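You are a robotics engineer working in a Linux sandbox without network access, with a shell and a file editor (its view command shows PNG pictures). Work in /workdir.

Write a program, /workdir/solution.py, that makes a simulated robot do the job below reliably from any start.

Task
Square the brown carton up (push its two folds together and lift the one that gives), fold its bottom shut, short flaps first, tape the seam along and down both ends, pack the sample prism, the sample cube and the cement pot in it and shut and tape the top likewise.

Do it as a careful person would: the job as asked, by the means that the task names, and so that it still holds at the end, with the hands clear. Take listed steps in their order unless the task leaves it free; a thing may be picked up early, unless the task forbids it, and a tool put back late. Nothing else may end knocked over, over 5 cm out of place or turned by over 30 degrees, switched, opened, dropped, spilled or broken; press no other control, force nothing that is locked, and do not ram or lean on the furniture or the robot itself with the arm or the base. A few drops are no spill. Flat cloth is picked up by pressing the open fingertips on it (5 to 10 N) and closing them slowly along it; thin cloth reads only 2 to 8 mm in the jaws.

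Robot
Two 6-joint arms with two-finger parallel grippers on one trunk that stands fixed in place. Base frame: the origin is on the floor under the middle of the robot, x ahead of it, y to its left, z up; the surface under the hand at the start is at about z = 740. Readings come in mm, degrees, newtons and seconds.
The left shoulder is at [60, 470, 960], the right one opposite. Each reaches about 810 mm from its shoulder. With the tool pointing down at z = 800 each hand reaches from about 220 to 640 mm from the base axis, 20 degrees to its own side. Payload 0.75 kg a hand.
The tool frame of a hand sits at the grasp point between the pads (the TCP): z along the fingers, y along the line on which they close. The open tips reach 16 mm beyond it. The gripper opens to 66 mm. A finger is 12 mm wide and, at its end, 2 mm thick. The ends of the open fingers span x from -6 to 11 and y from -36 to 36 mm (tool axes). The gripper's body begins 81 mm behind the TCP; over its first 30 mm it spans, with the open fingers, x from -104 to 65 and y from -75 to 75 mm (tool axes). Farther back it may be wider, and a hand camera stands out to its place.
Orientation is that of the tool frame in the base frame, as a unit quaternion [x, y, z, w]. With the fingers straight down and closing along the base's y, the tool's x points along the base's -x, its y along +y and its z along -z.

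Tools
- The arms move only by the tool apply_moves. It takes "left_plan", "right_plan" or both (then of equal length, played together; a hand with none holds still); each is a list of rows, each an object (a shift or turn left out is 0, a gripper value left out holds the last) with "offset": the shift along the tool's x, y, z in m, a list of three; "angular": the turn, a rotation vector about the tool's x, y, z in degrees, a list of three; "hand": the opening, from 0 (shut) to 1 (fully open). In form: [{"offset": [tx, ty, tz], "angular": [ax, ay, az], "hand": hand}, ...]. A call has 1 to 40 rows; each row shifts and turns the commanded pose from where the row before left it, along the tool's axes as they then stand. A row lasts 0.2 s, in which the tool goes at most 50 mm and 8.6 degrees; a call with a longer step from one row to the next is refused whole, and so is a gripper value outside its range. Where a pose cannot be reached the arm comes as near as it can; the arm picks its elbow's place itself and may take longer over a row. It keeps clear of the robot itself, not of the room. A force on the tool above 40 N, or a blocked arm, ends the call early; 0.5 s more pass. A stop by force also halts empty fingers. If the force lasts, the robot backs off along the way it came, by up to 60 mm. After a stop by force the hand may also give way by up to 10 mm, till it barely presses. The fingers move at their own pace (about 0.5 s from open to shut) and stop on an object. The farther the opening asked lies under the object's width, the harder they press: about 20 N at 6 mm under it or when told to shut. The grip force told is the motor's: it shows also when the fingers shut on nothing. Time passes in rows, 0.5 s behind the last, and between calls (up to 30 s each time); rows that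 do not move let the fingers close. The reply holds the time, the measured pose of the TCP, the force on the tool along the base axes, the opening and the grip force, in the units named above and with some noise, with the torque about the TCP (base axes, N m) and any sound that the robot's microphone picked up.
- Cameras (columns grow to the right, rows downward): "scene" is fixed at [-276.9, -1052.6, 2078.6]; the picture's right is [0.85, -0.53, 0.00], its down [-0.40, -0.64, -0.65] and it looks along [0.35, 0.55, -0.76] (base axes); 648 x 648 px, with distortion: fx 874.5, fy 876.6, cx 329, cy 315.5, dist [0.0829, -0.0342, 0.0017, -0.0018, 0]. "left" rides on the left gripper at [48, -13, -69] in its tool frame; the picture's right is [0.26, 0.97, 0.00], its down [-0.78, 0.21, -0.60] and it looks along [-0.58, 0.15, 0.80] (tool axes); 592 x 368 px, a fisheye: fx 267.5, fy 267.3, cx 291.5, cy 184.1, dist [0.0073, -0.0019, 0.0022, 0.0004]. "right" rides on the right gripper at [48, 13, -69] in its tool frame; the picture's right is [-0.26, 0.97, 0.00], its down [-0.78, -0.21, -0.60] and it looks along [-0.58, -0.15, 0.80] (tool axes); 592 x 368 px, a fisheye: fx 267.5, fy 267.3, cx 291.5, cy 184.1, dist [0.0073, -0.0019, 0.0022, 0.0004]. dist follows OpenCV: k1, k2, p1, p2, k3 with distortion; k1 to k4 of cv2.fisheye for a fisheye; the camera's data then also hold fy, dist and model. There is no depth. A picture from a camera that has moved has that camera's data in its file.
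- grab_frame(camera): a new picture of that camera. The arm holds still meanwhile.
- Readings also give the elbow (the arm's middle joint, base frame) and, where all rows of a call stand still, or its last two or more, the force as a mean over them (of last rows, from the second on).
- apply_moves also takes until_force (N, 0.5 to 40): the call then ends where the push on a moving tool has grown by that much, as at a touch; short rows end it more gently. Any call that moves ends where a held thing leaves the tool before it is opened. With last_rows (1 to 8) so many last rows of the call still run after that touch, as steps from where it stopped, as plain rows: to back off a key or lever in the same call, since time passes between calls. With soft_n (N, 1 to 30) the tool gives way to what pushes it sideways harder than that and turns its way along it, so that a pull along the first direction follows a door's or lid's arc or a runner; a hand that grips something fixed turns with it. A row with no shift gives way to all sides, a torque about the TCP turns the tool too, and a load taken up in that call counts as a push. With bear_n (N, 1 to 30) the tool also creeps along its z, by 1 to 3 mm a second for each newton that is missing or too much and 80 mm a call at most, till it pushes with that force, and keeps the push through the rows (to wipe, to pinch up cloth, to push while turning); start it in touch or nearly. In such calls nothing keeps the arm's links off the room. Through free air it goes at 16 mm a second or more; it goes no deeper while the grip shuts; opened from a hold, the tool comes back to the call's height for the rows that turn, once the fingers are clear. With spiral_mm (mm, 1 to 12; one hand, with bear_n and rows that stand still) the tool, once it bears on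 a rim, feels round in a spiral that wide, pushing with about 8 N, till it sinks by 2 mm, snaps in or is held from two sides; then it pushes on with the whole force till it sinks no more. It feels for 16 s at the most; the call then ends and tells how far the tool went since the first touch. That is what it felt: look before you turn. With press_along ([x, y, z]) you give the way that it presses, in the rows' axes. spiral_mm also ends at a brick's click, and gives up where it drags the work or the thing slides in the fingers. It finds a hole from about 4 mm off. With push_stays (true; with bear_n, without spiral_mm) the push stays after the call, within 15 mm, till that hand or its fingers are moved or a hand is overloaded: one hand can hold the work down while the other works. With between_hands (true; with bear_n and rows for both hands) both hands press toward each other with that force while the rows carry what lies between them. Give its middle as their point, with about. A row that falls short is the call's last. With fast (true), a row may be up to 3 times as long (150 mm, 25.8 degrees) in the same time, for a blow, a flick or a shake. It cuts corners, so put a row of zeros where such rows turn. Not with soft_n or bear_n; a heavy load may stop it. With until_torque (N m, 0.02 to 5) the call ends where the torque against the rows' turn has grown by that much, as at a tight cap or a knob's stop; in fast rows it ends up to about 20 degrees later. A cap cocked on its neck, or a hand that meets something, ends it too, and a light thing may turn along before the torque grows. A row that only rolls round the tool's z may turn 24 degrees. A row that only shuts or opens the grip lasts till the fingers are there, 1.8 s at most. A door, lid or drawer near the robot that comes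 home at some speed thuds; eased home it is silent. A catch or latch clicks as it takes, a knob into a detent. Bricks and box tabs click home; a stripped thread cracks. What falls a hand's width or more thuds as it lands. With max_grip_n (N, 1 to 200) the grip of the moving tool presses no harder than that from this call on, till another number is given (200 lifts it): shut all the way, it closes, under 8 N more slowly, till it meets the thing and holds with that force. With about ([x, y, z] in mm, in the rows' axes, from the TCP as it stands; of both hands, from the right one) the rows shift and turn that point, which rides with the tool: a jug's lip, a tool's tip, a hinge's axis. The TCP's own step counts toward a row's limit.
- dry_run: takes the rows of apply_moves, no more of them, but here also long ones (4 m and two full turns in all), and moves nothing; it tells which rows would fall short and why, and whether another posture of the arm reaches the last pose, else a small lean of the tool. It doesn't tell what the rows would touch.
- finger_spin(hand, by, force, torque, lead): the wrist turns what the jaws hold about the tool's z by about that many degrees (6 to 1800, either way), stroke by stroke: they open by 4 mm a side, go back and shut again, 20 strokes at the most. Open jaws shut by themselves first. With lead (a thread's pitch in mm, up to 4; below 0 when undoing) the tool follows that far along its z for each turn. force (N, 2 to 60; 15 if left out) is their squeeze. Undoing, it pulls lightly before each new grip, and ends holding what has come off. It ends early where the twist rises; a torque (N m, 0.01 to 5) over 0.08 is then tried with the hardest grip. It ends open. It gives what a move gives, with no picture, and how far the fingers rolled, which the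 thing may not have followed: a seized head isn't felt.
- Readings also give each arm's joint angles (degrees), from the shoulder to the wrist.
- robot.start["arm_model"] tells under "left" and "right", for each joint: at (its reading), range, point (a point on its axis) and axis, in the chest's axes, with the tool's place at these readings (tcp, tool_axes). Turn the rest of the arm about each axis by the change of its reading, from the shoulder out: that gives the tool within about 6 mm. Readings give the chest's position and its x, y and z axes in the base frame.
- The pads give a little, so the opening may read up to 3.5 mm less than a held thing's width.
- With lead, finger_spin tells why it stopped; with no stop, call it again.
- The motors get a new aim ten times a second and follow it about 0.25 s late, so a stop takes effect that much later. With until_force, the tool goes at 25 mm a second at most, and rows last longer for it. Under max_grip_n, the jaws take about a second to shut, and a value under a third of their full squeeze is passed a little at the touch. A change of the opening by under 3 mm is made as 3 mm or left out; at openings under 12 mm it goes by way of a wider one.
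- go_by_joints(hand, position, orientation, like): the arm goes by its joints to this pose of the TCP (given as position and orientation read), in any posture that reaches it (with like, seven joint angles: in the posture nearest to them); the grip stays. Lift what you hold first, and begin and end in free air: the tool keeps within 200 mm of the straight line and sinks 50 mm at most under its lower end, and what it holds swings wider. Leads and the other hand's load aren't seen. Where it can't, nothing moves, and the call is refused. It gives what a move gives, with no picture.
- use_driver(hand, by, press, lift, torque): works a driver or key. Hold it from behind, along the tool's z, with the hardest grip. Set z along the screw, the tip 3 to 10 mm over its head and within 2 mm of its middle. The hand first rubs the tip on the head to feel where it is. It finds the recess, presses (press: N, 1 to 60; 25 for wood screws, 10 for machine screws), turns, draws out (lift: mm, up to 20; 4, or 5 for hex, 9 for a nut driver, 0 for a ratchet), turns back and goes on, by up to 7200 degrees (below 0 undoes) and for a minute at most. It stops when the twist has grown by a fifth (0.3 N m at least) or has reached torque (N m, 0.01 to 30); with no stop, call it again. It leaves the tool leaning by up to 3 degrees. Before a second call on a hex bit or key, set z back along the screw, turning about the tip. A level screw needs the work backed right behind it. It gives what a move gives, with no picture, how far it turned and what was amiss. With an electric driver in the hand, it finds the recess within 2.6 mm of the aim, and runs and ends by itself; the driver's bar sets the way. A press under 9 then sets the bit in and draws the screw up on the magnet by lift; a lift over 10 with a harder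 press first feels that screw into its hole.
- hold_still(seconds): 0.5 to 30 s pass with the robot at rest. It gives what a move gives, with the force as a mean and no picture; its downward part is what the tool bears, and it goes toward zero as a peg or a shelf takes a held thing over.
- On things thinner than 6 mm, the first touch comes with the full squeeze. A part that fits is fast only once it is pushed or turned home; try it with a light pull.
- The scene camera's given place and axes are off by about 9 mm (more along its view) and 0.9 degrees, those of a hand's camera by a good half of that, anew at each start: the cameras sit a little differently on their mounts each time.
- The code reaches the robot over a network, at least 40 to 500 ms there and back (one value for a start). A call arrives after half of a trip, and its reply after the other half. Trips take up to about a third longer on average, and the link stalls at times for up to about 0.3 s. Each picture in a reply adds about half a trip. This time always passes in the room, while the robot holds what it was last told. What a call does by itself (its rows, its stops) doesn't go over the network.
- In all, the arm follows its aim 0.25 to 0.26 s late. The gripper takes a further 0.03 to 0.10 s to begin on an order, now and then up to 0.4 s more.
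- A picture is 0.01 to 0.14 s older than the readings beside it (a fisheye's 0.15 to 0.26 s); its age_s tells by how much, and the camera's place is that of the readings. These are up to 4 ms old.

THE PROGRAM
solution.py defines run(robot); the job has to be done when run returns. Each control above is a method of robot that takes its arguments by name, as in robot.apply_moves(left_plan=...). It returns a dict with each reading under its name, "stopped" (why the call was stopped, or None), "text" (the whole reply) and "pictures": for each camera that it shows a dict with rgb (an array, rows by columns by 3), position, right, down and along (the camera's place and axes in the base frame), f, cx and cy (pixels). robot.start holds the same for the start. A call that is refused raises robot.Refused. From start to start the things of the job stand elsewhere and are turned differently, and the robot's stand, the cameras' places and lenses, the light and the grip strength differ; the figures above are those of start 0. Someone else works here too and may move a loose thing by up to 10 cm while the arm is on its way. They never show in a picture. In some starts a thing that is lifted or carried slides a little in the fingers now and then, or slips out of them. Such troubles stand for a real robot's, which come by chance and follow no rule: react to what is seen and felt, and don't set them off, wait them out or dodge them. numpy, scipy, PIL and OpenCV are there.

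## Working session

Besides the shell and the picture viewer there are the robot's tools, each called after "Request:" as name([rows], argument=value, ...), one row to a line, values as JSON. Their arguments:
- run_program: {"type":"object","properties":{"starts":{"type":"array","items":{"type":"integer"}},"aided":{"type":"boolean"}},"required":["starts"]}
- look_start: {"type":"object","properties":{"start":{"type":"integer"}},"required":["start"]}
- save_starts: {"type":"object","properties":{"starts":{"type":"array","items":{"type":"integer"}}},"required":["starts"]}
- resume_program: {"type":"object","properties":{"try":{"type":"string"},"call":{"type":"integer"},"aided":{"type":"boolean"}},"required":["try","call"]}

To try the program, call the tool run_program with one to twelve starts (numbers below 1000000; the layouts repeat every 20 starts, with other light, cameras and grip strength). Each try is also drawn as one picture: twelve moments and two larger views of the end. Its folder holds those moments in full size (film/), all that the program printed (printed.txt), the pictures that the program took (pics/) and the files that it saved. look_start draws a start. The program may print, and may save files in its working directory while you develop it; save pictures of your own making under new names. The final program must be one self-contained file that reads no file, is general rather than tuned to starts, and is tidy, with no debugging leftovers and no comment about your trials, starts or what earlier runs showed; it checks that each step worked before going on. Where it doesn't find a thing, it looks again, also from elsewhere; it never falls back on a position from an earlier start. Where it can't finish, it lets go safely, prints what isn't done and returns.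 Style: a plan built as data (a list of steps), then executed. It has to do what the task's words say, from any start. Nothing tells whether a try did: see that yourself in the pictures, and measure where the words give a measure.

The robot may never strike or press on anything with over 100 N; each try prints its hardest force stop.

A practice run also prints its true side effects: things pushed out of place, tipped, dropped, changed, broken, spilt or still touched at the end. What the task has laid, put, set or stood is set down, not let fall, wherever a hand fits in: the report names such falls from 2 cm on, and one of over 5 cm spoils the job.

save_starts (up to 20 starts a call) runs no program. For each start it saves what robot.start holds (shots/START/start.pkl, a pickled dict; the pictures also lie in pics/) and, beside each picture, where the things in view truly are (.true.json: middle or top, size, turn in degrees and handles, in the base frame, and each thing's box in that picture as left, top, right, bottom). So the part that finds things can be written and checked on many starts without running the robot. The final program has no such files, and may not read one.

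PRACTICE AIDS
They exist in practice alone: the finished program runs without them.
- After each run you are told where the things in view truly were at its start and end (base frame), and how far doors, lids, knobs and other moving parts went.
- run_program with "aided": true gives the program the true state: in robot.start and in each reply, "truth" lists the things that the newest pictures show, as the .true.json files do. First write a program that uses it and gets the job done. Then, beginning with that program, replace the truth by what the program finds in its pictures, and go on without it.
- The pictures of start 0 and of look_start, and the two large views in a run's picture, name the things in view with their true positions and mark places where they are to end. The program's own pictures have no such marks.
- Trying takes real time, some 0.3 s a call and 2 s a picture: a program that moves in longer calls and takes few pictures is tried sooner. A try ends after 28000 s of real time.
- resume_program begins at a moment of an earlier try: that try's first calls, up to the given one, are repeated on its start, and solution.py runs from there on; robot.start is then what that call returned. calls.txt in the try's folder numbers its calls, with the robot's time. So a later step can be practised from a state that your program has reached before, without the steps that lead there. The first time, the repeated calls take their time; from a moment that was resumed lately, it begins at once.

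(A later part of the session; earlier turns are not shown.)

Request:
run_program(starts=[60,61,62,63,64,65,66,67,68,69,70,71])

```text
start 60: the program ran to its end; ended at 1763 s after 1234 calls; force stops 0; side effects: none; picture: runs/115_start60/film.png
truly, at the start (base frame, mm): brown carton middle [299.0, -120.0, 742.0], turned -108.0 degrees; sample prism middle [467.0, 183.0, 760.0], turned -58.0 degrees; brown carton inside top [252.0, -104.0, 828.0], turned -108.0 degrees; sample cube middle [293.0, 56.0, 765.0], turned 89.0 degrees; cement pot middle [257.0, 182.0, 763.0], turned 11.0 degrees; brown carton front top flap middle [393.0, -151.0, 742.0], turned to 0.0 degrees (shut 90.0, open 0.0); brown carton left top flap middle [400.0, -116.0, 749.0], turned to 0.0 degrees (shut 90.0, open 0.0); brown carton back top flap middle [339.0, -312.0, 752.0], turned to 0.0 degrees (shut 90.0, open 0.0); brown carton left wall middle [310.0, -86.0, 749.0], turned to 2.0 degrees (shut 90.0, open 0.0); leaflet middle [604.0, -163.0, 873.0], turned -86.0 degrees; brown carton back wall middle [246.0, -281.0, 752.0], turned to 178.0 degrees (shut 90.0, open 0.0); brown carton left bottom flap middle [220.0, -57.0, 749.0], turned to 0.0 degrees (shut 90.0, open 0.0); brown carton front bottom flap middle [205.0, -89.0, 742.0], turned to 0.0 degrees (shut 90.0, open 0.0); brown carton back bottom flap middle [152.0, -250.0, 752.0], turned to 0.0 degrees (shut 90.0, open 0.0)
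truly, at the end (base frame, mm): brown carton middle [413.0, -76.0, 797.0], turned -90.0 degrees; blue tape gun middle [384.0, -590.0, 769.0], turned -16.0 degrees; brown carton right top flap middle [325.0, -158.0, 849.0], turned to 90.0 degrees (shut 90.0, open 0.0)
truly, parts that move: brown carton front top flap turns from 90 (shut) to 0 (open) degrees: 0 at the start, -0.1 to 90.8 on the way, 90 at the end; brown carton left top flap turns from 90 (shut) to 0 (open) degrees: 0 at the start, 0 to 112.4 on the way, 90 at the end; brown carton back top flap turns from 90 (shut) to 0 (open) degrees: 0 at the start, -1.8 to 90.3 on the way, 90.3 at the end; brown carton left wall turns from 90 (shut) to 0 (open) degrees: 2 at the start, 2 to 133.4 on the way, 87.8 at the end; brown carton back wall turns from 90 (shut) to 0 (open) degrees: 178 at the start, 46.6 to 178 on the way, 92.2 at the end; brown carton left bottom flap turns from 90 (shut) to 0 (open) degrees: 0 at the start, 0 to 157.3 on the way, 89.8 at the end; brown carton front bottom flap turns from 90 (shut) to 0 (open) degrees: 0 at the start, 0 to 90.3 on the way, 90.1 at the end; brown carton back bottom flap turns from 90 (shut) to 0 (open) degrees: 0 at the start, 0 to 90.3 on the way, 89.9 at the end

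start 61: the program ran to its end; ended at 1430 s after 1058 calls; force stops 0; side effects: none; picture: runs/115_start61/film.png
truly, at the start (base frame, mm): brown carton middle [403.0, -170.0, 742.0], turned -65.0 degrees; sample prism middle [548.0, 182.0, 760.0], turned 73.0 degrees; brown carton inside top [358.0, -191.0, 828.0], turned -65.0 degrees; sample cube middle [441.0, 40.0, 765.0], turned 98.0 degrees; cement pot middle [378.0, 191.0, 763.0], turned 21.0 degrees; brown carton left bottom flap middle [302.0, -178.0, 749.0], turned to 0.0 degrees (shut 90.0, open 0.0); brown carton front bottom flap middle [313.0, -212.0, 742.0], turned to 0.0 degrees (shut 90.0, open 0.0); brown carton left wall middle [388.0, -138.0, 749.0], turned to 2.0 degrees (shut 90.0, open 0.0); brown carton back bottom flap middle [384.0, -366.0, 752.0], turned to 0.0 degrees (shut 90.0, open 0.0); brown carton back wall middle [474.0, -324.0, 752.0], turned to 178.0 degrees (shut 90.0, open 0.0); brown carton left top flap middle [474.0, -98.0, 749.0], turned to 0.0 degrees (shut 90.0, open 0.0); brown carton front top flap middle [493.0, -129.0, 742.0], turned to 0.0 degrees (shut 90.0, open 0.0); brown carton right bottom flap middle [403.0, -396.0, 745.0], turned to -0.0 degrees (shut 90.0, open 0.0); brown carton right wall middle [489.0, -356.0, 745.0], turned to 2.0 degrees (shut 90.0, open 0.0); brown carton back top flap middle [564.0, -283.0, 752.0], turned to 0.0 degrees (shut 90.0, open 0.0); brown carton right top flap middle [575.0, -316.0, 745.0], turned to -0.0 degrees (shut 90.0, open 0.0)
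truly, at the end (base frame, mm): brown carton middle [415.0, -79.0, 797.0], turned -90.0 degrees; brown carton right top flap middle [327.0, -160.0, 849.0], turned to 90.0 degrees (shut 90.0, open 0.0)
truly, parts that move: brown carton left bottom flap turns from 90 (shut) to 0 (open) degrees: 0 at the start, 0 to 160.1 on the way, 89.7 at the end; brown carton front bottom flap turns from 90 (shut) to 0 (open) degrees: 0 at the start, 0 to 90.3 on the way, 90.1 at the end; brown carton left wall turns from 90 (shut) to 0 (open) degrees: 2 at the start, 2 to 133.6 on the way, 87.8 at the end; brown carton back bottom flap turns from 90 (shut) to 0 (open) degrees: 0 at the start, 0 to 90.3 on the way, 90 at the end; brown carton back wall turns from 90 (shut) to 0 (open) degrees: 178 at the start, 46.4 to 178 on the way, 92.2 at the end; brown carton left top flap turns from 90 (shut) to 0 (open) degrees: 0 at the start, 0 to 114.5 on the way, 90 at the end; brown carton front top flap turns from 90 (shut) to 0 (open) degrees: 0 at the start, -0.5 to 90.9 on the way, 90.1 at the end; brown carton right bottom flap turns from 90 (shut) to 0 (open) degrees: -0 at the start, -0 to 157.5 on the way, 89.8 at the end

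start 62: the program ran to its end; ended at 1419 s after 878 calls; force stops 0; side effects: none; picture: runs/115_start62/film.png
truly, at the start (base frame, mm): brown carton middle [282.0, -102.0, 742.0], turned -107.0 degrees; sample prism middle [474.0, 245.0, 760.0], turned 47.0 degrees; brown carton inside top [234.0, -88.0, 828.0], turned -107.0 degrees; sample cube middle [303.0, 107.0, 765.0], turned -111.0 degrees; cement pot middle [248.0, 230.0, 763.0], turned 139.0 degrees; brown carton left wall middle [292.0, -68.0, 749.0], turned to 2.0 degrees (shut 90.0, open 0.0); brown carton left bottom flap middle [201.0, -41.0, 749.0], turned to 0.0 degrees (shut 90.0, open 0.0); brown carton left top flap middle [383.0, -95.0, 749.0], turned to 0.0 degrees (shut 90.0, open 0.0); brown carton front bottom flap middle [187.0, -74.0, 742.0], turned to 0.0 degrees (shut 90.0, open 0.0); brown carton front top flap middle [376.0, -130.0, 742.0], turned to 0.0 degrees (shut 90.0, open 0.0); brown carton back wall middle [233.0, -265.0, 752.0], turned to 178.0 degrees (shut 90.0, open 0.0); brown carton back bottom flap middle [139.0, -237.0, 752.0], turned to 0.0 degrees (shut 90.0, open 0.0); brown carton back top flap middle [328.0, -293.0, 752.0], turned to 0.0 degrees (shut 90.0, open 0.0); brown carton right wall middle [223.0, -299.0, 745.0], turned to 2.0 degrees (shut 90.0, open 0.0); brown carton right top flap middle [314.0, -325.0, 745.0], turned to -0.0 degrees (shut 90.0, open 0.0)
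truly, at the end (base frame, mm): brown carton middle [206.0, -118.0, 881.0], turned -105.0 degrees; sample prism middle [474.0, 245.0, 760.0], turned 47.0 degrees; brown carton inside top [290.0, -140.0, 931.0], turned -105.0 degrees; sample cube middle [348.0, 281.0, 765.0], turned -124.0 degrees; cement pot middle [248.0, 230.0, 763.0], turned 139.0 degrees; brown carton right bottom flap middle [271.0, -220.0, 933.0], turned to 90.3 degrees (shut 90.0, open 0.0); brown carton right wall middle [259.0, -261.0, 881.0], turned to 87.8 degrees (shut 90.0, open 0.0); brown carton back bottom flap middle [339.0, -160.0, 963.0], turned to 53.5 degrees (shut 90.0, open 0.0); brown carton front bottom flap middle [239.0, -127.0, 964.0], turned to 50.8 degrees (shut 90.0, open 0.0); blue tape gun middle [381.0, -539.0, 769.0], turned 34.0 degrees; brown carton back wall middle [373.0, -168.0, 881.0], turned to 92.2 degrees (shut 90.0, open 0.0); brown carton right top flap middle [258.0, -261.0, 787.0], turned to -0.0 degrees (shut 90.0, open 0.0)
truly, parts that move: brown carton left wall turns from 90 (shut) to 0 (open) degrees: 2 at the start, 2 to 134.4 on the way, 87.8 at the end; brown carton left bottom flap turns from 90 (shut) to 0 (open) degrees: 0 at the start, 0 to 160 on the way, 90.6 at the end; brown carton left top flap turns from 90 (shut) to 0 (open) degrees: 0 at the start, 0 to 0 on the way, 0 at the end; brown carton front bottom flap turns from 90 (shut) to 0 (open) degrees: 0 at the start, 0 to 88 on the way, 50.8 at the end; brown carton front top flap turns from 90 (shut) to 0 (open) degrees: 0 at the start, -0.2 to 4.1 on the way, 1.8 at the end; brown carton back wall turns from 90 (shut) to 0 (open) degrees: 178 at the start, 45.6 to 178 on the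 way, 92.2 at the end; brown carton back bottom flap turns from 90 (shut) to 0 (open) degrees: 0 at the start, 0 to 90.4 on the way, 53.5 at the end; brown carton back top flap turns from 90 (shut) to 0 (open) degrees: 0 at the start, -2.8 to 0.7 on the way, -1.1 at the end
tape bottom: the tape does not take on the carton's end
tape bottom: the tape does not take on the carton's end
tape bottom: the tape does not take on the carton's end
tape bottom: the tape does not take on the carton's end
tape bottom: the tape does not take on the carton's end
not done: tape bottom; gun back; check bottom; turn upright; centre top; pack prism; pack cube; pack pot; shut top; take gun again; tape top; gun back again; check top; hands clear

start 63: the program ran to its end; ended at 2008 s after 1175 calls; force stops 0; side effects: none; picture: runs/115_start63/film.png
truly, at the start (base frame, mm): brown carton middle [285.0, -77.0, 742.0], turned -86.0 degrees; sample prism middle [542.0, 85.0, 760.0], turned -36.0 degrees; brown carton inside top [236.0, -81.0, 828.0], turned -86.0 degrees; sample cube middle [298.0, 110.0, 765.0], turned -45.0 degrees; cement pot middle [366.0, 203.0, 763.0], turned 167.0 degrees; brown carton back wall middle [296.0, -247.0, 752.0], turned to 178.0 degrees (shut 90.0, open 0.0); brown carton back top flap middle [395.0, -241.0, 752.0], turned to 0.0 degrees (shut 90.0, open 0.0); brown carton left wall middle [283.0, -42.0, 749.0], turned to 2.0 degrees (shut 90.0, open 0.0); brown carton front top flap middle [384.0, -71.0, 742.0], turned to 0.0 degrees (shut 90.0, open 0.0); brown carton left top flap middle [378.0, -36.0, 749.0], turned to 0.0 degrees (shut 90.0, open 0.0); brown carton back bottom flap middle [198.0, -253.0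, 752.0], turned to 0.0 degrees (shut 90.0, open 0.0); brown carton front bottom flap middle [187.0, -84.0, 742.0], turned to 0.0 degrees (shut 90.0, open 0.0); brown carton left bottom flap middle [188.0, -49.0, 749.0], turned to 0.0 degrees (shut 90.0, open 0.0)
truly, at the end (base frame, mm): brown carton middle [202.0, -130.0, 881.0], turned -103.0 degrees; sample prism middle [468.0, 185.0, 760.0], turned 55.0 degrees; brown carton inside top [287.0, -150.0, 931.0], turned -103.0 degrees; sample cube middle [529.0, 122.0, 765.0], turned -35.0 degrees; cement pot middle [366.0, 270.0, 763.0], turned 147.0 degrees; brown carton right bottom flap middle [270.0, -230.0, 933.0], turned to 90.8 degrees (shut 90.0, open 0.0); brown carton right wall middle [259.0, -272.0, 881.0], turned to 87.8 degrees (shut 90.0, open 0.0); brown carton back bottom flap middle [336.0, -167.0, 963.0], turned to 53.8 degrees (shut 90.0, open 0.0); brown carton front bottom flap middle [236.0, -138.0, 963.0], turned to 52.9 degrees (shut 90.0, open 0.0); brown carton back wall middle [370.0, -175.0, 881.0], turned to 92.2 degrees (shut 90.0, open 0.0); blue tape gun middle [455.0, -563.0, 769.0], turned 13.0 degrees; brown carton right top flap middle [259.0, -272.0, 787.0], turned to -0.0 degrees (shut 90.0, open 0.0)
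truly, parts that move: brown carton back wall turns from 90 (shut) to 0 (open) degrees: 178 at the start, 45.9 to 178 on the way, 92.2 at the end; brown carton back top flap turns from 90 (shut) to 0 (open) degrees: 0 at the start, -2.9 to 0.7 on the way, -1.4 at the end; brown carton left wall turns from 90 (shut) to 0 (open) degrees: 2 at the start, 2 to 134.1 on the way, 87.8 at the end; brown carton front top flap turns from 90 (shut) to 0 (open) degrees: 0 at the start, -0.2 to 4.1 on the way, 1.5 at the end; brown carton left top flap turns from 90 (shut) to 0 (open) degrees: 0 at the start, 0 to 0 on the way, 0 at the end; brown carton back bottom flap turns from 90 (shut) to 0 (open) degrees: 0 at the start, 0 to 90.9 on the way, 53.8 at the end; brown carton front bottom flap turns from 90 (shut) to 0 (open) degrees: 0 at the start, 0 to 90.3 on the way, 52.9 at the end; brown carton left bottom flap turns from 90 (shut) to 0 (open) degrees: 0 at the start, 0 to 160.6 on the way, 91.2 at the end
make room: the sample cube is no longer under the hand
tape bottom: the tape does not take on the carton's end
tape bottom: the tape does not take on the carton's end
tape bottom: the tape does not take on the carton's end
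take gun: stopped in row 7 (right hand): the held thing left the tool
tape bottom: the tape does not take on the carton's end
tape bottom: the tape does not take on the carton's end
not done: tape bottom; gun back; check bottom; turn upright; centre top; pack prism; pack cube; pack pot; shut top; take gun again; tape top; gun back again; check top; hands clear

start 64: the program ran to its end; ended at 1467 s after 1085 calls; force stops 0; side effects: none; picture: runs/115_start64/film.png
truly, at the start (base frame, mm): brown carton middle [393.0, -97.0, 742.0], turned -65.0 degrees; sample prism middle [533.0, 240.0, 760.0], turned 53.0 degrees; brown carton inside top [348.0, -118.0, 828.0], turned -65.0 degrees; sample cube middle [423.0, 108.0, 765.0], turned 70.0 degrees; cement pot middle [389.0, 239.0, 763.0], turned 21.0 degrees; brown carton left top flap middle [465.0, -25.0, 749.0], turned to 0.0 degrees (shut 90.0, open 0.0); brown carton left wall middle [378.0, -65.0, 749.0], turned to 2.0 degrees (shut 90.0, open 0.0); brown carton front top flap middle [483.0, -56.0, 742.0], turned to 0.0 degrees (shut 90.0, open 0.0); brown carton left bottom flap middle [292.0, -105.0, 749.0], turned to 0.0 degrees (shut 90.0, open 0.0); brown carton front bottom flap middle [304.0, -139.0, 742.0], turned to 0.0 degrees (shut 90.0, open 0.0); brown carton back bottom flap middle [375.0, -293.0, 752.0], turned to 0.0 degrees (shut 90.0, open 0.0); brown carton back wall middle [465.0, -251.0, 752.0], turned to 178.0 degrees (shut 90.0, open 0.0); brown carton back top flap middle [554.0, -210.0, 752.0], turned to 0.0 degrees (shut 90.0, open 0.0)
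truly, at the end (base frame, mm): brown carton middle [412.0, -79.0, 797.0], turned -92.0 degrees; blue tape gun middle [479.0, -526.0, 769.0], turned 17.0 degrees; brown carton right top flap middle [320.0, -157.0, 849.0], turned to 90.0 degrees (shut 90.0, open 0.0)
truly, parts that move: brown carton left top flap turns from 90 (shut) to 0 (open) degrees: 0 at the start, 0 to 113.2 on the way, 90 at the end; brown carton left wall turns from 90 (shut) to 0 (open) degrees: 2 at the start, 2 to 134.3 on the way, 87.7 at the end; brown carton front top flap turns from 90 (shut) to 0 (open) degrees: 0 at the start, 0 to 90.8 on the way, 90.1 at the end; brown carton left bottom flap turns from 90 (shut) to 0 (open) degrees: 0 at the start, 0 to 159.2 on the way, 89.8 at the end; brown carton front bottom flap turns from 90 (shut) to 0 (open) degrees: 0 at the start, 0 to 90.3 on the way, 90 at the end; brown carton back bottom flap turns from 90 (shut) to 0 (open) degrees: 0 at the start, 0 to 90.3 on the way, 89.9 at the end; brown carton back wall turns from 90 (shut) to 0 (open) degrees: 178 at the start, 45.7 to 178 on the way, 92.3 at the end; brown carton back top flap turns from 90 (shut) to 0 (open) degrees: 0 at the start, -3.4 to 90.3 on the way, 90.3 at the end

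start 65: the program ran to its end; ended at 2337 s after 1630 calls; force stops 0; side effects: none; picture: runs/115_start65/film.png
truly, at the start (base frame, mm): brown carton middle [286.0, -157.0, 742.0], turned -66.0 degrees; sample prism middle [571.0, 40.0, 760.0], turned -162.0 degrees; brown carton inside top [240.0, -177.0, 828.0], turned -66.0 degrees; sample cube middle [393.0, 43.0, 765.0], turned 62.0 degrees; cement pot middle [323.0, 146.0, 763.0], turned -66.0 degrees; brown carton back wall middle [354.0, -313.0, 752.0], turned to 178.0 degrees (shut 90.0, open 0.0); brown carton back top flap middle [444.0, -273.0, 752.0], turned to 0.0 degrees (shut 90.0, open 0.0); brown carton back bottom flap middle [263.0, -352.0, 752.0], turned to 0.0 degrees (shut 90.0, open 0.0); brown carton left wall middle [272.0, -125.0, 749.0], turned to 2.0 degrees (shut 90.0, open 0.0); brown carton front top flap middle [376.0, -117.0, 742.0], turned to 0.0 degrees (shut 90.0, open 0.0); brown carton left top flap middle [359.0, -87.0, 749.0], turned to 0.0 degrees (shut 90.0, open 0.0); brown carton front bottom flap middle [195.0, -197.0, 742.0], turned to 0.0 degrees (shut 90.0, open 0.0); brown carton left bottom flap middle [185.0, -163.0, 749.0], turned to 0.0 degrees (shut 90.0, open 0.0); blue tape gun middle [441.0, -537.0, 769.0], turned 8.0 degrees; leaflet middle [724.0, -284.0, 873.0], turned -89.0 degrees
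truly, at the end (base frame, mm): brown carton middle [414.0, -96.0, 797.0], turned -91.0 degrees; blue tape gun middle [441.0, -541.0, 769.0], turned 8.0 degrees; brown carton right top flap middle [324.0, -176.0, 849.0], turned to 90.0 degrees (shut 90.0, open 0.0); brown carton right wall middle [324.0, -219.0, 797.0], turned to 88.2 degrees (shut 90.0, open 0.0)
truly, parts that move: brown carton back wall turns from 90 (shut) to 0 (open) degrees: 178 at the start, 46.3 to 178 on the way, 91.8 at the end; brown carton back top flap turns from 90 (shut) to 0 (open) degrees: 0 at the start, -1.1 to 90.3 on the way, 90.3 at the end; brown carton back bottom flap turns from 90 (shut) to 0 (open) degrees: 0 at the start, 0 to 90.4 on the way, 90 at the end; brown carton left wall turns from 90 (shut) to 0 (open) degrees: 2 at the start, 2 to 133.7 on the way, 88.2 at the end; brown carton front top flap turns from 90 (shut) to 0 (open) degrees: 0 at the start, -0.4 to 90.8 on the way, 90 at the end; brown carton left top flap turns from 90 (shut) to 0 (open) degrees: 0 at the start, 0 to 114.7 on the way, 90 at the end; brown carton front bottom flap turns from 90 (shut) to 0 (open) degrees: 0 at the start, 0 to 90.3 on the way, 90 at the end; brown carton left bottom flap turns from 90 (shut) to 0 (open) degrees: 0 at the start, 0 to 160.5 on the way, 89.7 at the end
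make room: stopped in row 10 (left hand): the held thing left the tool
make room: the sample prism cannot be found
make room: the sample prism cannot be found
make room: the sample prism cannot be found

start 66: the program ran to its end; ended at 1957 s after 1186 calls; force stops 0; side effects: none; picture: runs/115_start66/film.png
truly, at the start (base frame, mm): brown carton middle [404.0, -75.0, 742.0], turned -120.0 degrees; sample prism middle [505.0, 213.0, 760.0], turned 64.0 degrees; brown carton inside top [360.0, -51.0, 828.0], turned -120.0 degrees; sample cube middle [389.0, 176.0, 765.0], turned -130.0 degrees; cement pot middle [250.0, 143.0, 763.0], turned 170.0 degrees; brown carton back wall middle [319.0, -223.0, 752.0], turned to 178.0 degrees (shut 90.0, open 0.0); brown carton front bottom flap middle [318.0, -26.0, 742.0], turned to 0.0 degrees (shut 90.0, open 0.0); brown carton left wall middle [421.0, -45.0, 749.0], turned to 2.0 degrees (shut 90.0, open 0.0); brown carton back bottom flap middle [233.0, -174.0, 752.0], turned to 0.0 degrees (shut 90.0, open 0.0); brown carton left bottom flap middle [339.0, 2.0, 749.0], turned to 0.0 degrees (shut 90.0, open 0.0); brown carton front top flap middle [489.0, -125.0, 742.0], turned to 0.0 degrees (shut 90.0, open 0.0); brown carton left top flap middle [503.0, -92.0, 749.0], turned to 0.0 degrees (shut 90.0, open 0.0); brown carton back top flap middle [405.0, -272.0, 752.0], turned to 0.0 degrees (shut 90.0, open 0.0); leaflet middle [691.0, -222.0, 873.0], turned -88.0 degrees; blue tape gun middle [355.0, -469.0, 769.0], turned -2.0 degrees
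truly, at the end (base frame, mm): brown carton middle [399.0, -80.0, 797.0], turned -93.0 degrees; blue tape gun middle [354.0, -471.0, 769.0], turned -3.0 degrees
truly, parts that move: brown carton back wall turns from 90 (shut) to 0 (open) degrees: 178 at the start, 46.7 to 178 on the way, 90.6 at the end; brown carton front bottom flap turns from 90 (shut) to 0 (open) degrees: 0 at the start, -0.6 to 90.6 on the way, 90 at the end; brown carton left wall turns from 90 (shut) to 0 (open) degrees: 2 at the start, 2 to 133.3 on the way, 89.4 at the end; brown carton back bottom flap turns from 90 (shut) to 0 (open) degrees: 0 at the start, -0.5 to 90.7 on the way, 90 at the end; brown carton left bottom flap turns from 90 (shut) to 0 (open) degrees: 0 at the start, 0 to 159.6 on the way, 89.7 at the end; brown carton front top flap turns from 90 (shut) to 0 (open) degrees: 0 at the start, 0 to 90.5 on the way, 90 at the end; brown carton left top flap turns from 90 (shut) to 0 (open) degrees: 0 at the start, 0 to 112 on the way, 90 at the end; brown carton back top flap turns from 90 (shut) to 0 (open) degrees: 0 at the start, -3.1 to 90.3 on the way, 90.3 at the end

start 67: the program ran to its end; ended at 2563 s after 1661 calls; force stops 0; side effects: none; picture: runs/115_start67/film.png
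truly, at the start (base frame, mm): brown carton middle [307.0, -143.0, 742.0], turned -81.0 degrees; sample prism middle [466.0, 32.0, 760.0], turned -65.0 degrees; brown carton inside top [258.0, -151.0, 828.0], turned -81.0 degrees; sample cube middle [611.0, 36.0, 765.0], turned -141.0 degrees; cement pot middle [461.0, 192.0, 763.0], turned -106.0 degrees; brown carton left top flap middle [395.0, -93.0, 749.0], turned to 0.0 degrees (shut 90.0, open 0.0); brown carton left wall middle [301.0, -108.0, 749.0], turned to 2.0 degrees (shut 90.0, open 0.0); brown carton front top flap middle [404.0, -127.0, 742.0], turned to 0.0 degrees (shut 90.0, open 0.0); brown carton left bottom flap middle [208.0, -124.0, 749.0], turned to 0.0 degrees (shut 90.0, open 0.0); brown carton front bottom flap middle [209.0, -159.0, 742.0], turned to 0.0 degrees (shut 90.0, open 0.0); brown carton back wall middle [334.0, -311.0, 752.0], turned to 178.0 degrees (shut 90.0, open 0.0); brown carton back top flap middle [432.0, -295.0, 752.0], turned to 0.0 degrees (shut 90.0, open 0.0); brown carton back bottom flap middle [236.0, -327.0, 752.0], turned to 0.0 degrees (shut 90.0, open 0.0)
truly, at the end (base frame, mm): brown carton middle [391.0, -81.0, 797.0], turned -94.0 degrees; brown carton right top flap middle [298.0, -157.0, 849.0], turned to 90.0 degrees (shut 90.0, open 0.0)
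truly, parts that move: brown carton left top flap turns from 90 (shut) to 0 (open) degrees: 0 at the start, 0 to 111.8 on the way, 90 at the end; brown carton left wall turns from 90 (shut) to 0 (open) degrees: 2 at the start, 2 to 134.1 on the way, 87.8 at the end; brown carton front top flap turns from 90 (shut) to 0 (open) degrees: 0 at the start, -0.6 to 90.8 on the way, 90.1 at the end; brown carton left bottom flap turns from 90 (shut) to 0 (open) degrees: 0 at the start, 0 to 160 on the way, 89.7 at the end; brown carton front bottom flap turns from 90 (shut) to 0 (open) degrees: 0 at the start, 0 to 90.3 on the way, 90 at the end; brown carton back wall turns from 90 (shut) to 0 (open) degrees: 178 at the start, 45.9 to 178 on the way, 92.2 at the end; brown carton back top flap turns from 90 (shut) to 0 (open) degrees: 0 at the start, -2 to 90.3 on the way, 90.3 at the end; brown carton back bottom flap turns from 90 (shut) to 0 (open) degrees: 0 at the start, 0 to 90.3 on the way, 90 at the end
tape bottom: stopped in row 7 (right hand): the held thing left the tool
take gun: stopped in row 17 (right hand): the held thing left the tool
tape top: stopped in row 22 (right hand): the held thing left the tool
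take gun again: stopped in row 6 (right hand): the held thing left the tool

start 68: the program ran to its end; ended at 1885 s after 1157 calls; force stops 0; side effects: none; picture: runs/115_start68/film.png
truly, at the start (base frame, mm): brown carton middle [321.0, -219.0, 742.0], turned -96.0 degrees; sample prism middle [458.0, 96.0, 760.0], turned -113.0 degrees; brown carton inside top [271.0, -214.0, 828.0], turned -96.0 degrees; sample cube middle [349.0, 70.0, 765.0], turned 178.0 degrees; cement pot middle [292.0, 173.0, 763.0], turned 91.0 degrees; brown carton left wall middle [324.0, -184.0, 749.0], turned to 2.0 degrees (shut 90.0, open 0.0); brown carton left top flap middle [419.0, -194.0, 749.0], turned to 0.0 degrees (shut 90.0, open 0.0); brown carton left bottom flap middle [230.0, -175.0, 749.0], turned to 0.0 degrees (shut 90.0, open 0.0); brown carton back top flap middle [402.0, -398.0, 752.0], turned to 0.0 degrees (shut 90.0, open 0.0); brown carton right top flap middle [395.0, -433.0, 745.0], turned to -0.0 degrees (shut 90.0, open 0.0); brown carton back wall middle [304.0, -388.0, 752.0], turned to 178.0 degrees (shut 90.0, open 0.0); brown carton front top flap middle [419.0, -229.0, 742.0], turned to 0.0 degrees (shut 90.0, open 0.0); brown carton front bottom flap middle [223.0, -209.0, 742.0], turned to 0.0 degrees (shut 90.0, open 0.0); brown carton right wall middle [300.0, -423.0, 745.0], turned to 2.0 degrees (shut 90.0, open 0.0); leaflet middle [660.0, -288.0, 873.0], turned -89.0 degrees; brown carton back bottom flap middle [205.0, -378.0, 752.0], turned to 0.0 degrees (shut 90.0, open 0.0)
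truly, at the end (base frame, mm): brown carton middle [398.0, -79.0, 797.0], turned -93.0 degrees; blue tape gun middle [440.0, -616.0, 769.0], turned 7.0 degrees; brown carton right top flap middle [306.0, -155.0, 849.0], turned to 90.3 degrees (shut 90.0, open 0.0)
truly, parts that move: brown carton left wall turns from 90 (shut) to 0 (open) degrees: 2 at the start, 2 to 134.9 on the way, 88.3 at the end; brown carton left top flap turns from 90 (shut) to 0 (open) degrees: 0 at the start, 0 to 112.2 on the way, 90 at the end; brown carton left bottom flap turns from 90 (shut) to 0 (open) degrees: 0 at the start, 0 to 159.7 on the way, 89.7 at the end; brown carton back top flap turns from 90 (shut) to 0 (open) degrees: 0 at the start, -1.9 to 90.3 on the way, 90.3 at the end; brown carton right top flap turns from 90 (shut) to 0 (open) degrees: -0 at the start, -0 to 157.5 on the way, 90.3 at the end; brown carton back wall turns from 90 (shut) to 0 (open) degrees: 178 at the start, 45.1 to 178 on the way, 91.7 at the end; brown carton front top flap turns from 90 (shut) to 0 (open) degrees: 0 at the start, 0 to 90.6 on the way, 90 at the end; brown carton front bottom flap turns from 90 (shut) to 0 (open) degrees: 0 at the start, 0 to 90.3 on the way, 90 at the end

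start 69: the program ran to its end; ended at 1623 s after 1067 calls; force stops 0; side effects: none; picture: runs/115_start69/film.png
truly, at the start (base frame, mm): brown carton middle [359.0, -145.0, 742.0], turned -55.0 degrees; sample prism middle [501.0, 235.0, 760.0], turned -130.0 degrees; brown carton inside top [318.0, -173.0, 828.0], turned -55.0 degrees; sample cube middle [297.0, 252.0, 765.0], turned -109.0 degrees; cement pot middle [487.0, 65.0, 763.0], turned 34.0 degrees; brown carton left wall middle [338.0, -116.0, 749.0], turned to 2.0 degrees (shut 90.0, open 0.0); brown carton left bottom flap middle [260.0, -170.0, 749.0], turned to 0.0 degrees (shut 90.0, open 0.0); brown carton front bottom flap middle [277.0, -201.0, 742.0], turned to 0.0 degrees (shut 90.0, open 0.0); brown carton left top flap middle [417.0, -62.0, 749.0], turned to 0.0 degrees (shut 90.0, open 0.0); brown carton front top flap middle [440.0, -88.0, 742.0], turned to 0.0 degrees (shut 90.0, open 0.0); brown carton back wall middle [455.0, -284.0, 752.0], turned to 178.0 degrees (shut 90.0, open 0.0); brown carton back bottom flap middle [374.0, -341.0, 752.0], turned to 0.0 degrees (shut 90.0, open 0.0); brown carton back top flap middle [537.0, -228.0, 752.0], turned to 0.0 degrees (shut 90.0, open 0.0); brown carton right wall middle [475.0, -313.0, 745.0], turned to 2.0 degrees (shut 90.0, open 0.0); brown carton right bottom flap middle [397.0, -367.0, 745.0], turned to -0.0 degrees (shut 90.0, open 0.0); brown carton right top flap middle [553.0, -259.0, 745.0], turned to -0.0 degrees (shut 90.0, open 0.0)
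truly, at the end (base frame, mm): brown carton middle [410.0, -84.0, 797.0], turned -91.0 degrees; blue tape gun middle [459.0, -500.0, 769.0], turned 0.0 degrees; brown carton right top flap middle [322.0, -161.0, 849.0], turned to 90.0 degrees (shut 90.0, open 0.0)
truly, parts that move: brown carton left wall turns from 90 (shut) to 0 (open) degrees: 2 at the start, 2 to 133.9 on the way, 89.6 at the end; brown carton left bottom flap turns from 90 (shut) to 0 (open) degrees: 0 at the start, 0 to 160.6 on the way, 89.7 at the end; brown carton front bottom flap turns from 90 (shut) to 0 (open) degrees: 0 at the start, -1.1 to 90.6 on the way, 90 at the end; brown carton left top flap turns from 90 (shut) to 0 (open) degrees: 0 at the start, 0 to 112.4 on the way, 90 at the end; brown carton front top flap turns from 90 (shut) to 0 (open) degrees: 0 at the start, -0.1 to 90.8 on the way, 90.1 at the end; brown carton back wall turns from 90 (shut) to 0 (open) degrees: 178 at the start, 46.1 to 178 on the way, 90.4 at the end; brown carton back bottom flap turns from 90 (shut) to 0 (open) degrees: 0 at the start, -0.8 to 90.7 on the way, 90 at the end; brown carton back top flap turns from 90 (shut) to 0 (open) degrees: 0 at the start, -0.6 to 90.3 on the way, 90.3 at the end

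start 70: the program ran to its end; ended at 1530 s after 1106 calls; force stops 0; side effects: none; picture: runs/115_start70/film.png
truly, at the start (base frame, mm): brown carton middle [376.0, -222.0, 742.0], turned -83.0 degrees; sample prism middle [555.0, 40.0, 760.0], turned -159.0 degrees; brown carton inside top [327.0, -227.0, 828.0], turned -83.0 degrees; sample cube middle [316.0, 174.0, 765.0], turned -27.0 degrees; cement pot middle [314.0, 5.0, 763.0], turned 93.0 degrees; brown carton back top flap middle [494.0, -379.0, 752.0], turned to 0.0 degrees (shut 90.0, open 0.0); brown carton back wall middle [396.0, -390.0, 752.0], turned to 178.0 degrees (shut 90.0, open 0.0); brown carton front top flap middle [474.0, -210.0, 742.0], turned to 0.0 degrees (shut 90.0, open 0.0); brown carton left wall middle [372.0, -187.0, 749.0], turned to 2.0 degrees (shut 90.0, open 0.0); brown carton back bottom flap middle [298.0, -402.0, 752.0], turned to 0.0 degrees (shut 90.0, open 0.0); brown carton left top flap middle [466.0, -176.0, 749.0], turned to 0.0 degrees (shut 90.0, open 0.0); brown carton left bottom flap middle [278.0, -198.0, 749.0], turned to 0.0 degrees (shut 90.0, open 0.0); brown carton front bottom flap middle [278.0, -233.0, 742.0], turned to 0.0 degrees (shut 90.0, open 0.0); blue tape gun middle [548.0, -618.0, 769.0], turned 30.0 degrees; leaflet middle [766.0, -228.0, 873.0], turned -91.0 degrees
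truly, at the end (base frame, mm): brown carton middle [410.0, -80.0, 797.0], turned -88.0 degrees; brown carton right top flap middle [324.0, -165.0, 849.0], turned to 90.0 degrees (shut 90.0, open 0.0)
truly, parts that move: brown carton back top flap turns from 90 (shut) to 0 (open) degrees: 0 at the start, -1.2 to 90.3 on the way, 90.3 at the end; brown carton back wall turns from 90 (shut) to 0 (open) degrees: 178 at the start, 46.1 to 178 on the way, 92.3 at the end; brown carton front top flap turns from 90 (shut) to 0 (open) degrees: 0 at the start, -0.6 to 90.9 on the way, 90 at the end; brown carton left wall turns from 90 (shut) to 0 (open) degrees: 2 at the start, 2 to 133.9 on the way, 87.7 at the end; brown carton back bottom flap turns from 90 (shut) to 0 (open) degrees: 0 at the start, -1.5 to 90.3 on the way, 89.9 at the end; brown carton left top flap turns from 90 (shut) to 0 (open) degrees: 0 at the start, 0 to 114.7 on the way, 90 at the end; brown carton left bottom flap turns from 90 (shut) to 0 (open) degrees: 0 at the start, 0 to 160.1 on the way, 89.8 at the end; brown carton front bottom flap turns from 90 (shut) to 0 (open) degrees: 0 at the start, -1.5 to 90.3 on the way, 90 at the end

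start 71: the program ran to its end; ended at 667 s after 571 calls; force stops 0; side effects: none; picture: runs/115_start71/film.png
truly, at the start (base frame, mm): brown carton middle [428.0, -152.0, 742.0], turned -99.0 degrees; sample prism middle [659.0, 99.0, 760.0], turned 51.0 degrees; brown carton inside top [379.0, -144.0, 828.0], turned -99.0 degrees; sample cube middle [403.0, 93.0, 765.0], turned 10.0 degrees; cement pot middle [538.0, 189.0, 763.0], turned 44.0 degrees; brown carton back wall middle [402.0, -320.0, 752.0], turned to 178.0 degrees (shut 90.0, open 0.0); brown carton back bottom flap middle [304.0, -304.0, 752.0], turned to 0.0 degrees (shut 90.0, open 0.0); brown carton back top flap middle [500.0, -335.0, 752.0], turned to 0.0 degrees (shut 90.0, open 0.0); brown carton left wall middle [434.0, -117.0, 749.0], turned to 2.0 degrees (shut 90.0, open 0.0); brown carton front bottom flap middle [330.0, -136.0, 742.0], turned to 0.0 degrees (shut 90.0, open 0.0); brown carton left bottom flap middle [340.0, -102.0, 749.0], turned to 0.0 degrees (shut 90.0, open 0.0); brown carton front top flap middle [526.0, -167.0, 742.0], turned to 0.0 degrees (shut 90.0, open 0.0); brown carton left top flap middle [527.0, -132.0, 749.0], turned to 0.0 degrees (shut 90.0, open 0.0); blue tape gun middle [431.0, -580.0, 769.0], turned 10.0 degrees
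truly, at the end (base frame, mm): brown carton middle [428.0, -152.0, 742.0], turned -99.0 degrees; sample prism middle [635.0, 117.0, 760.0], turned 53.0 degrees; brown carton inside top [379.0, -144.0, 828.0], turned -99.0 degrees; sample cube middle [403.0, 93.0, 765.0], turned 10.0 degrees; cement pot middle [599.0, 283.0, 763.0], turned 35.0 degrees; blue tape gun middle [431.0, -580.0, 769.0], turned 10.0 degrees; brown carton back wall middle [402.0, -320.0, 752.0], turned to 178.0 degrees (shut 90.0, open 0.0)
truly, parts that move: brown carton back wall turns from 90 (shut) to 0 (open) degrees: 178 at the start, 178 to 178 on the way, 178 at the end; brown carton back bottom flap turns from 90 (shut) to 0 (open) degrees: 0 at the start, 0 to 0 on the way, 0 at the end; brown carton back top flap turns from 90 (shut) to 0 (open) degrees: 0 at the start, 0 to 0 on the way, 0 at the end; brown carton left wall turns from 90 (shut) to 0 (open) degrees: 2 at the start, 2 to 2 on the way, 2 at the end; brown carton front bottom flap turns from 90 (shut) to 0 (open) degrees: 0 at the start, 0 to 0 on the way, 0 at the end; brown carton left bottom flap turns from 90 (shut) to 0 (open) degrees: 0 at the start, 0 to 0 on the way, 0 at the end; brown carton front top flap turns from 90 (shut) to 0 (open) degrees: 0 at the start, 0 to 0 on the way, 0 at the end; brown carton left top flap turns from 90 (shut) to 0 (open) degrees: 0 at the start, 0 to 0 on the way, 0 at the end
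make room: the sample prism cannot be found
make room: the sample prism cannot be found
make room: the sample prism cannot be found
make room: the sample prism cannot be found
make room: the sample prism cannot be found
not done: make room; open; square; stand; centre bottom; shut bottom; take gun; tape bottom; gun back; check bottom; turn upright; centre top; pack prism; pack cube; pack pot; shut top; take gun again; tape top; gun back again; check top; hands clear
```

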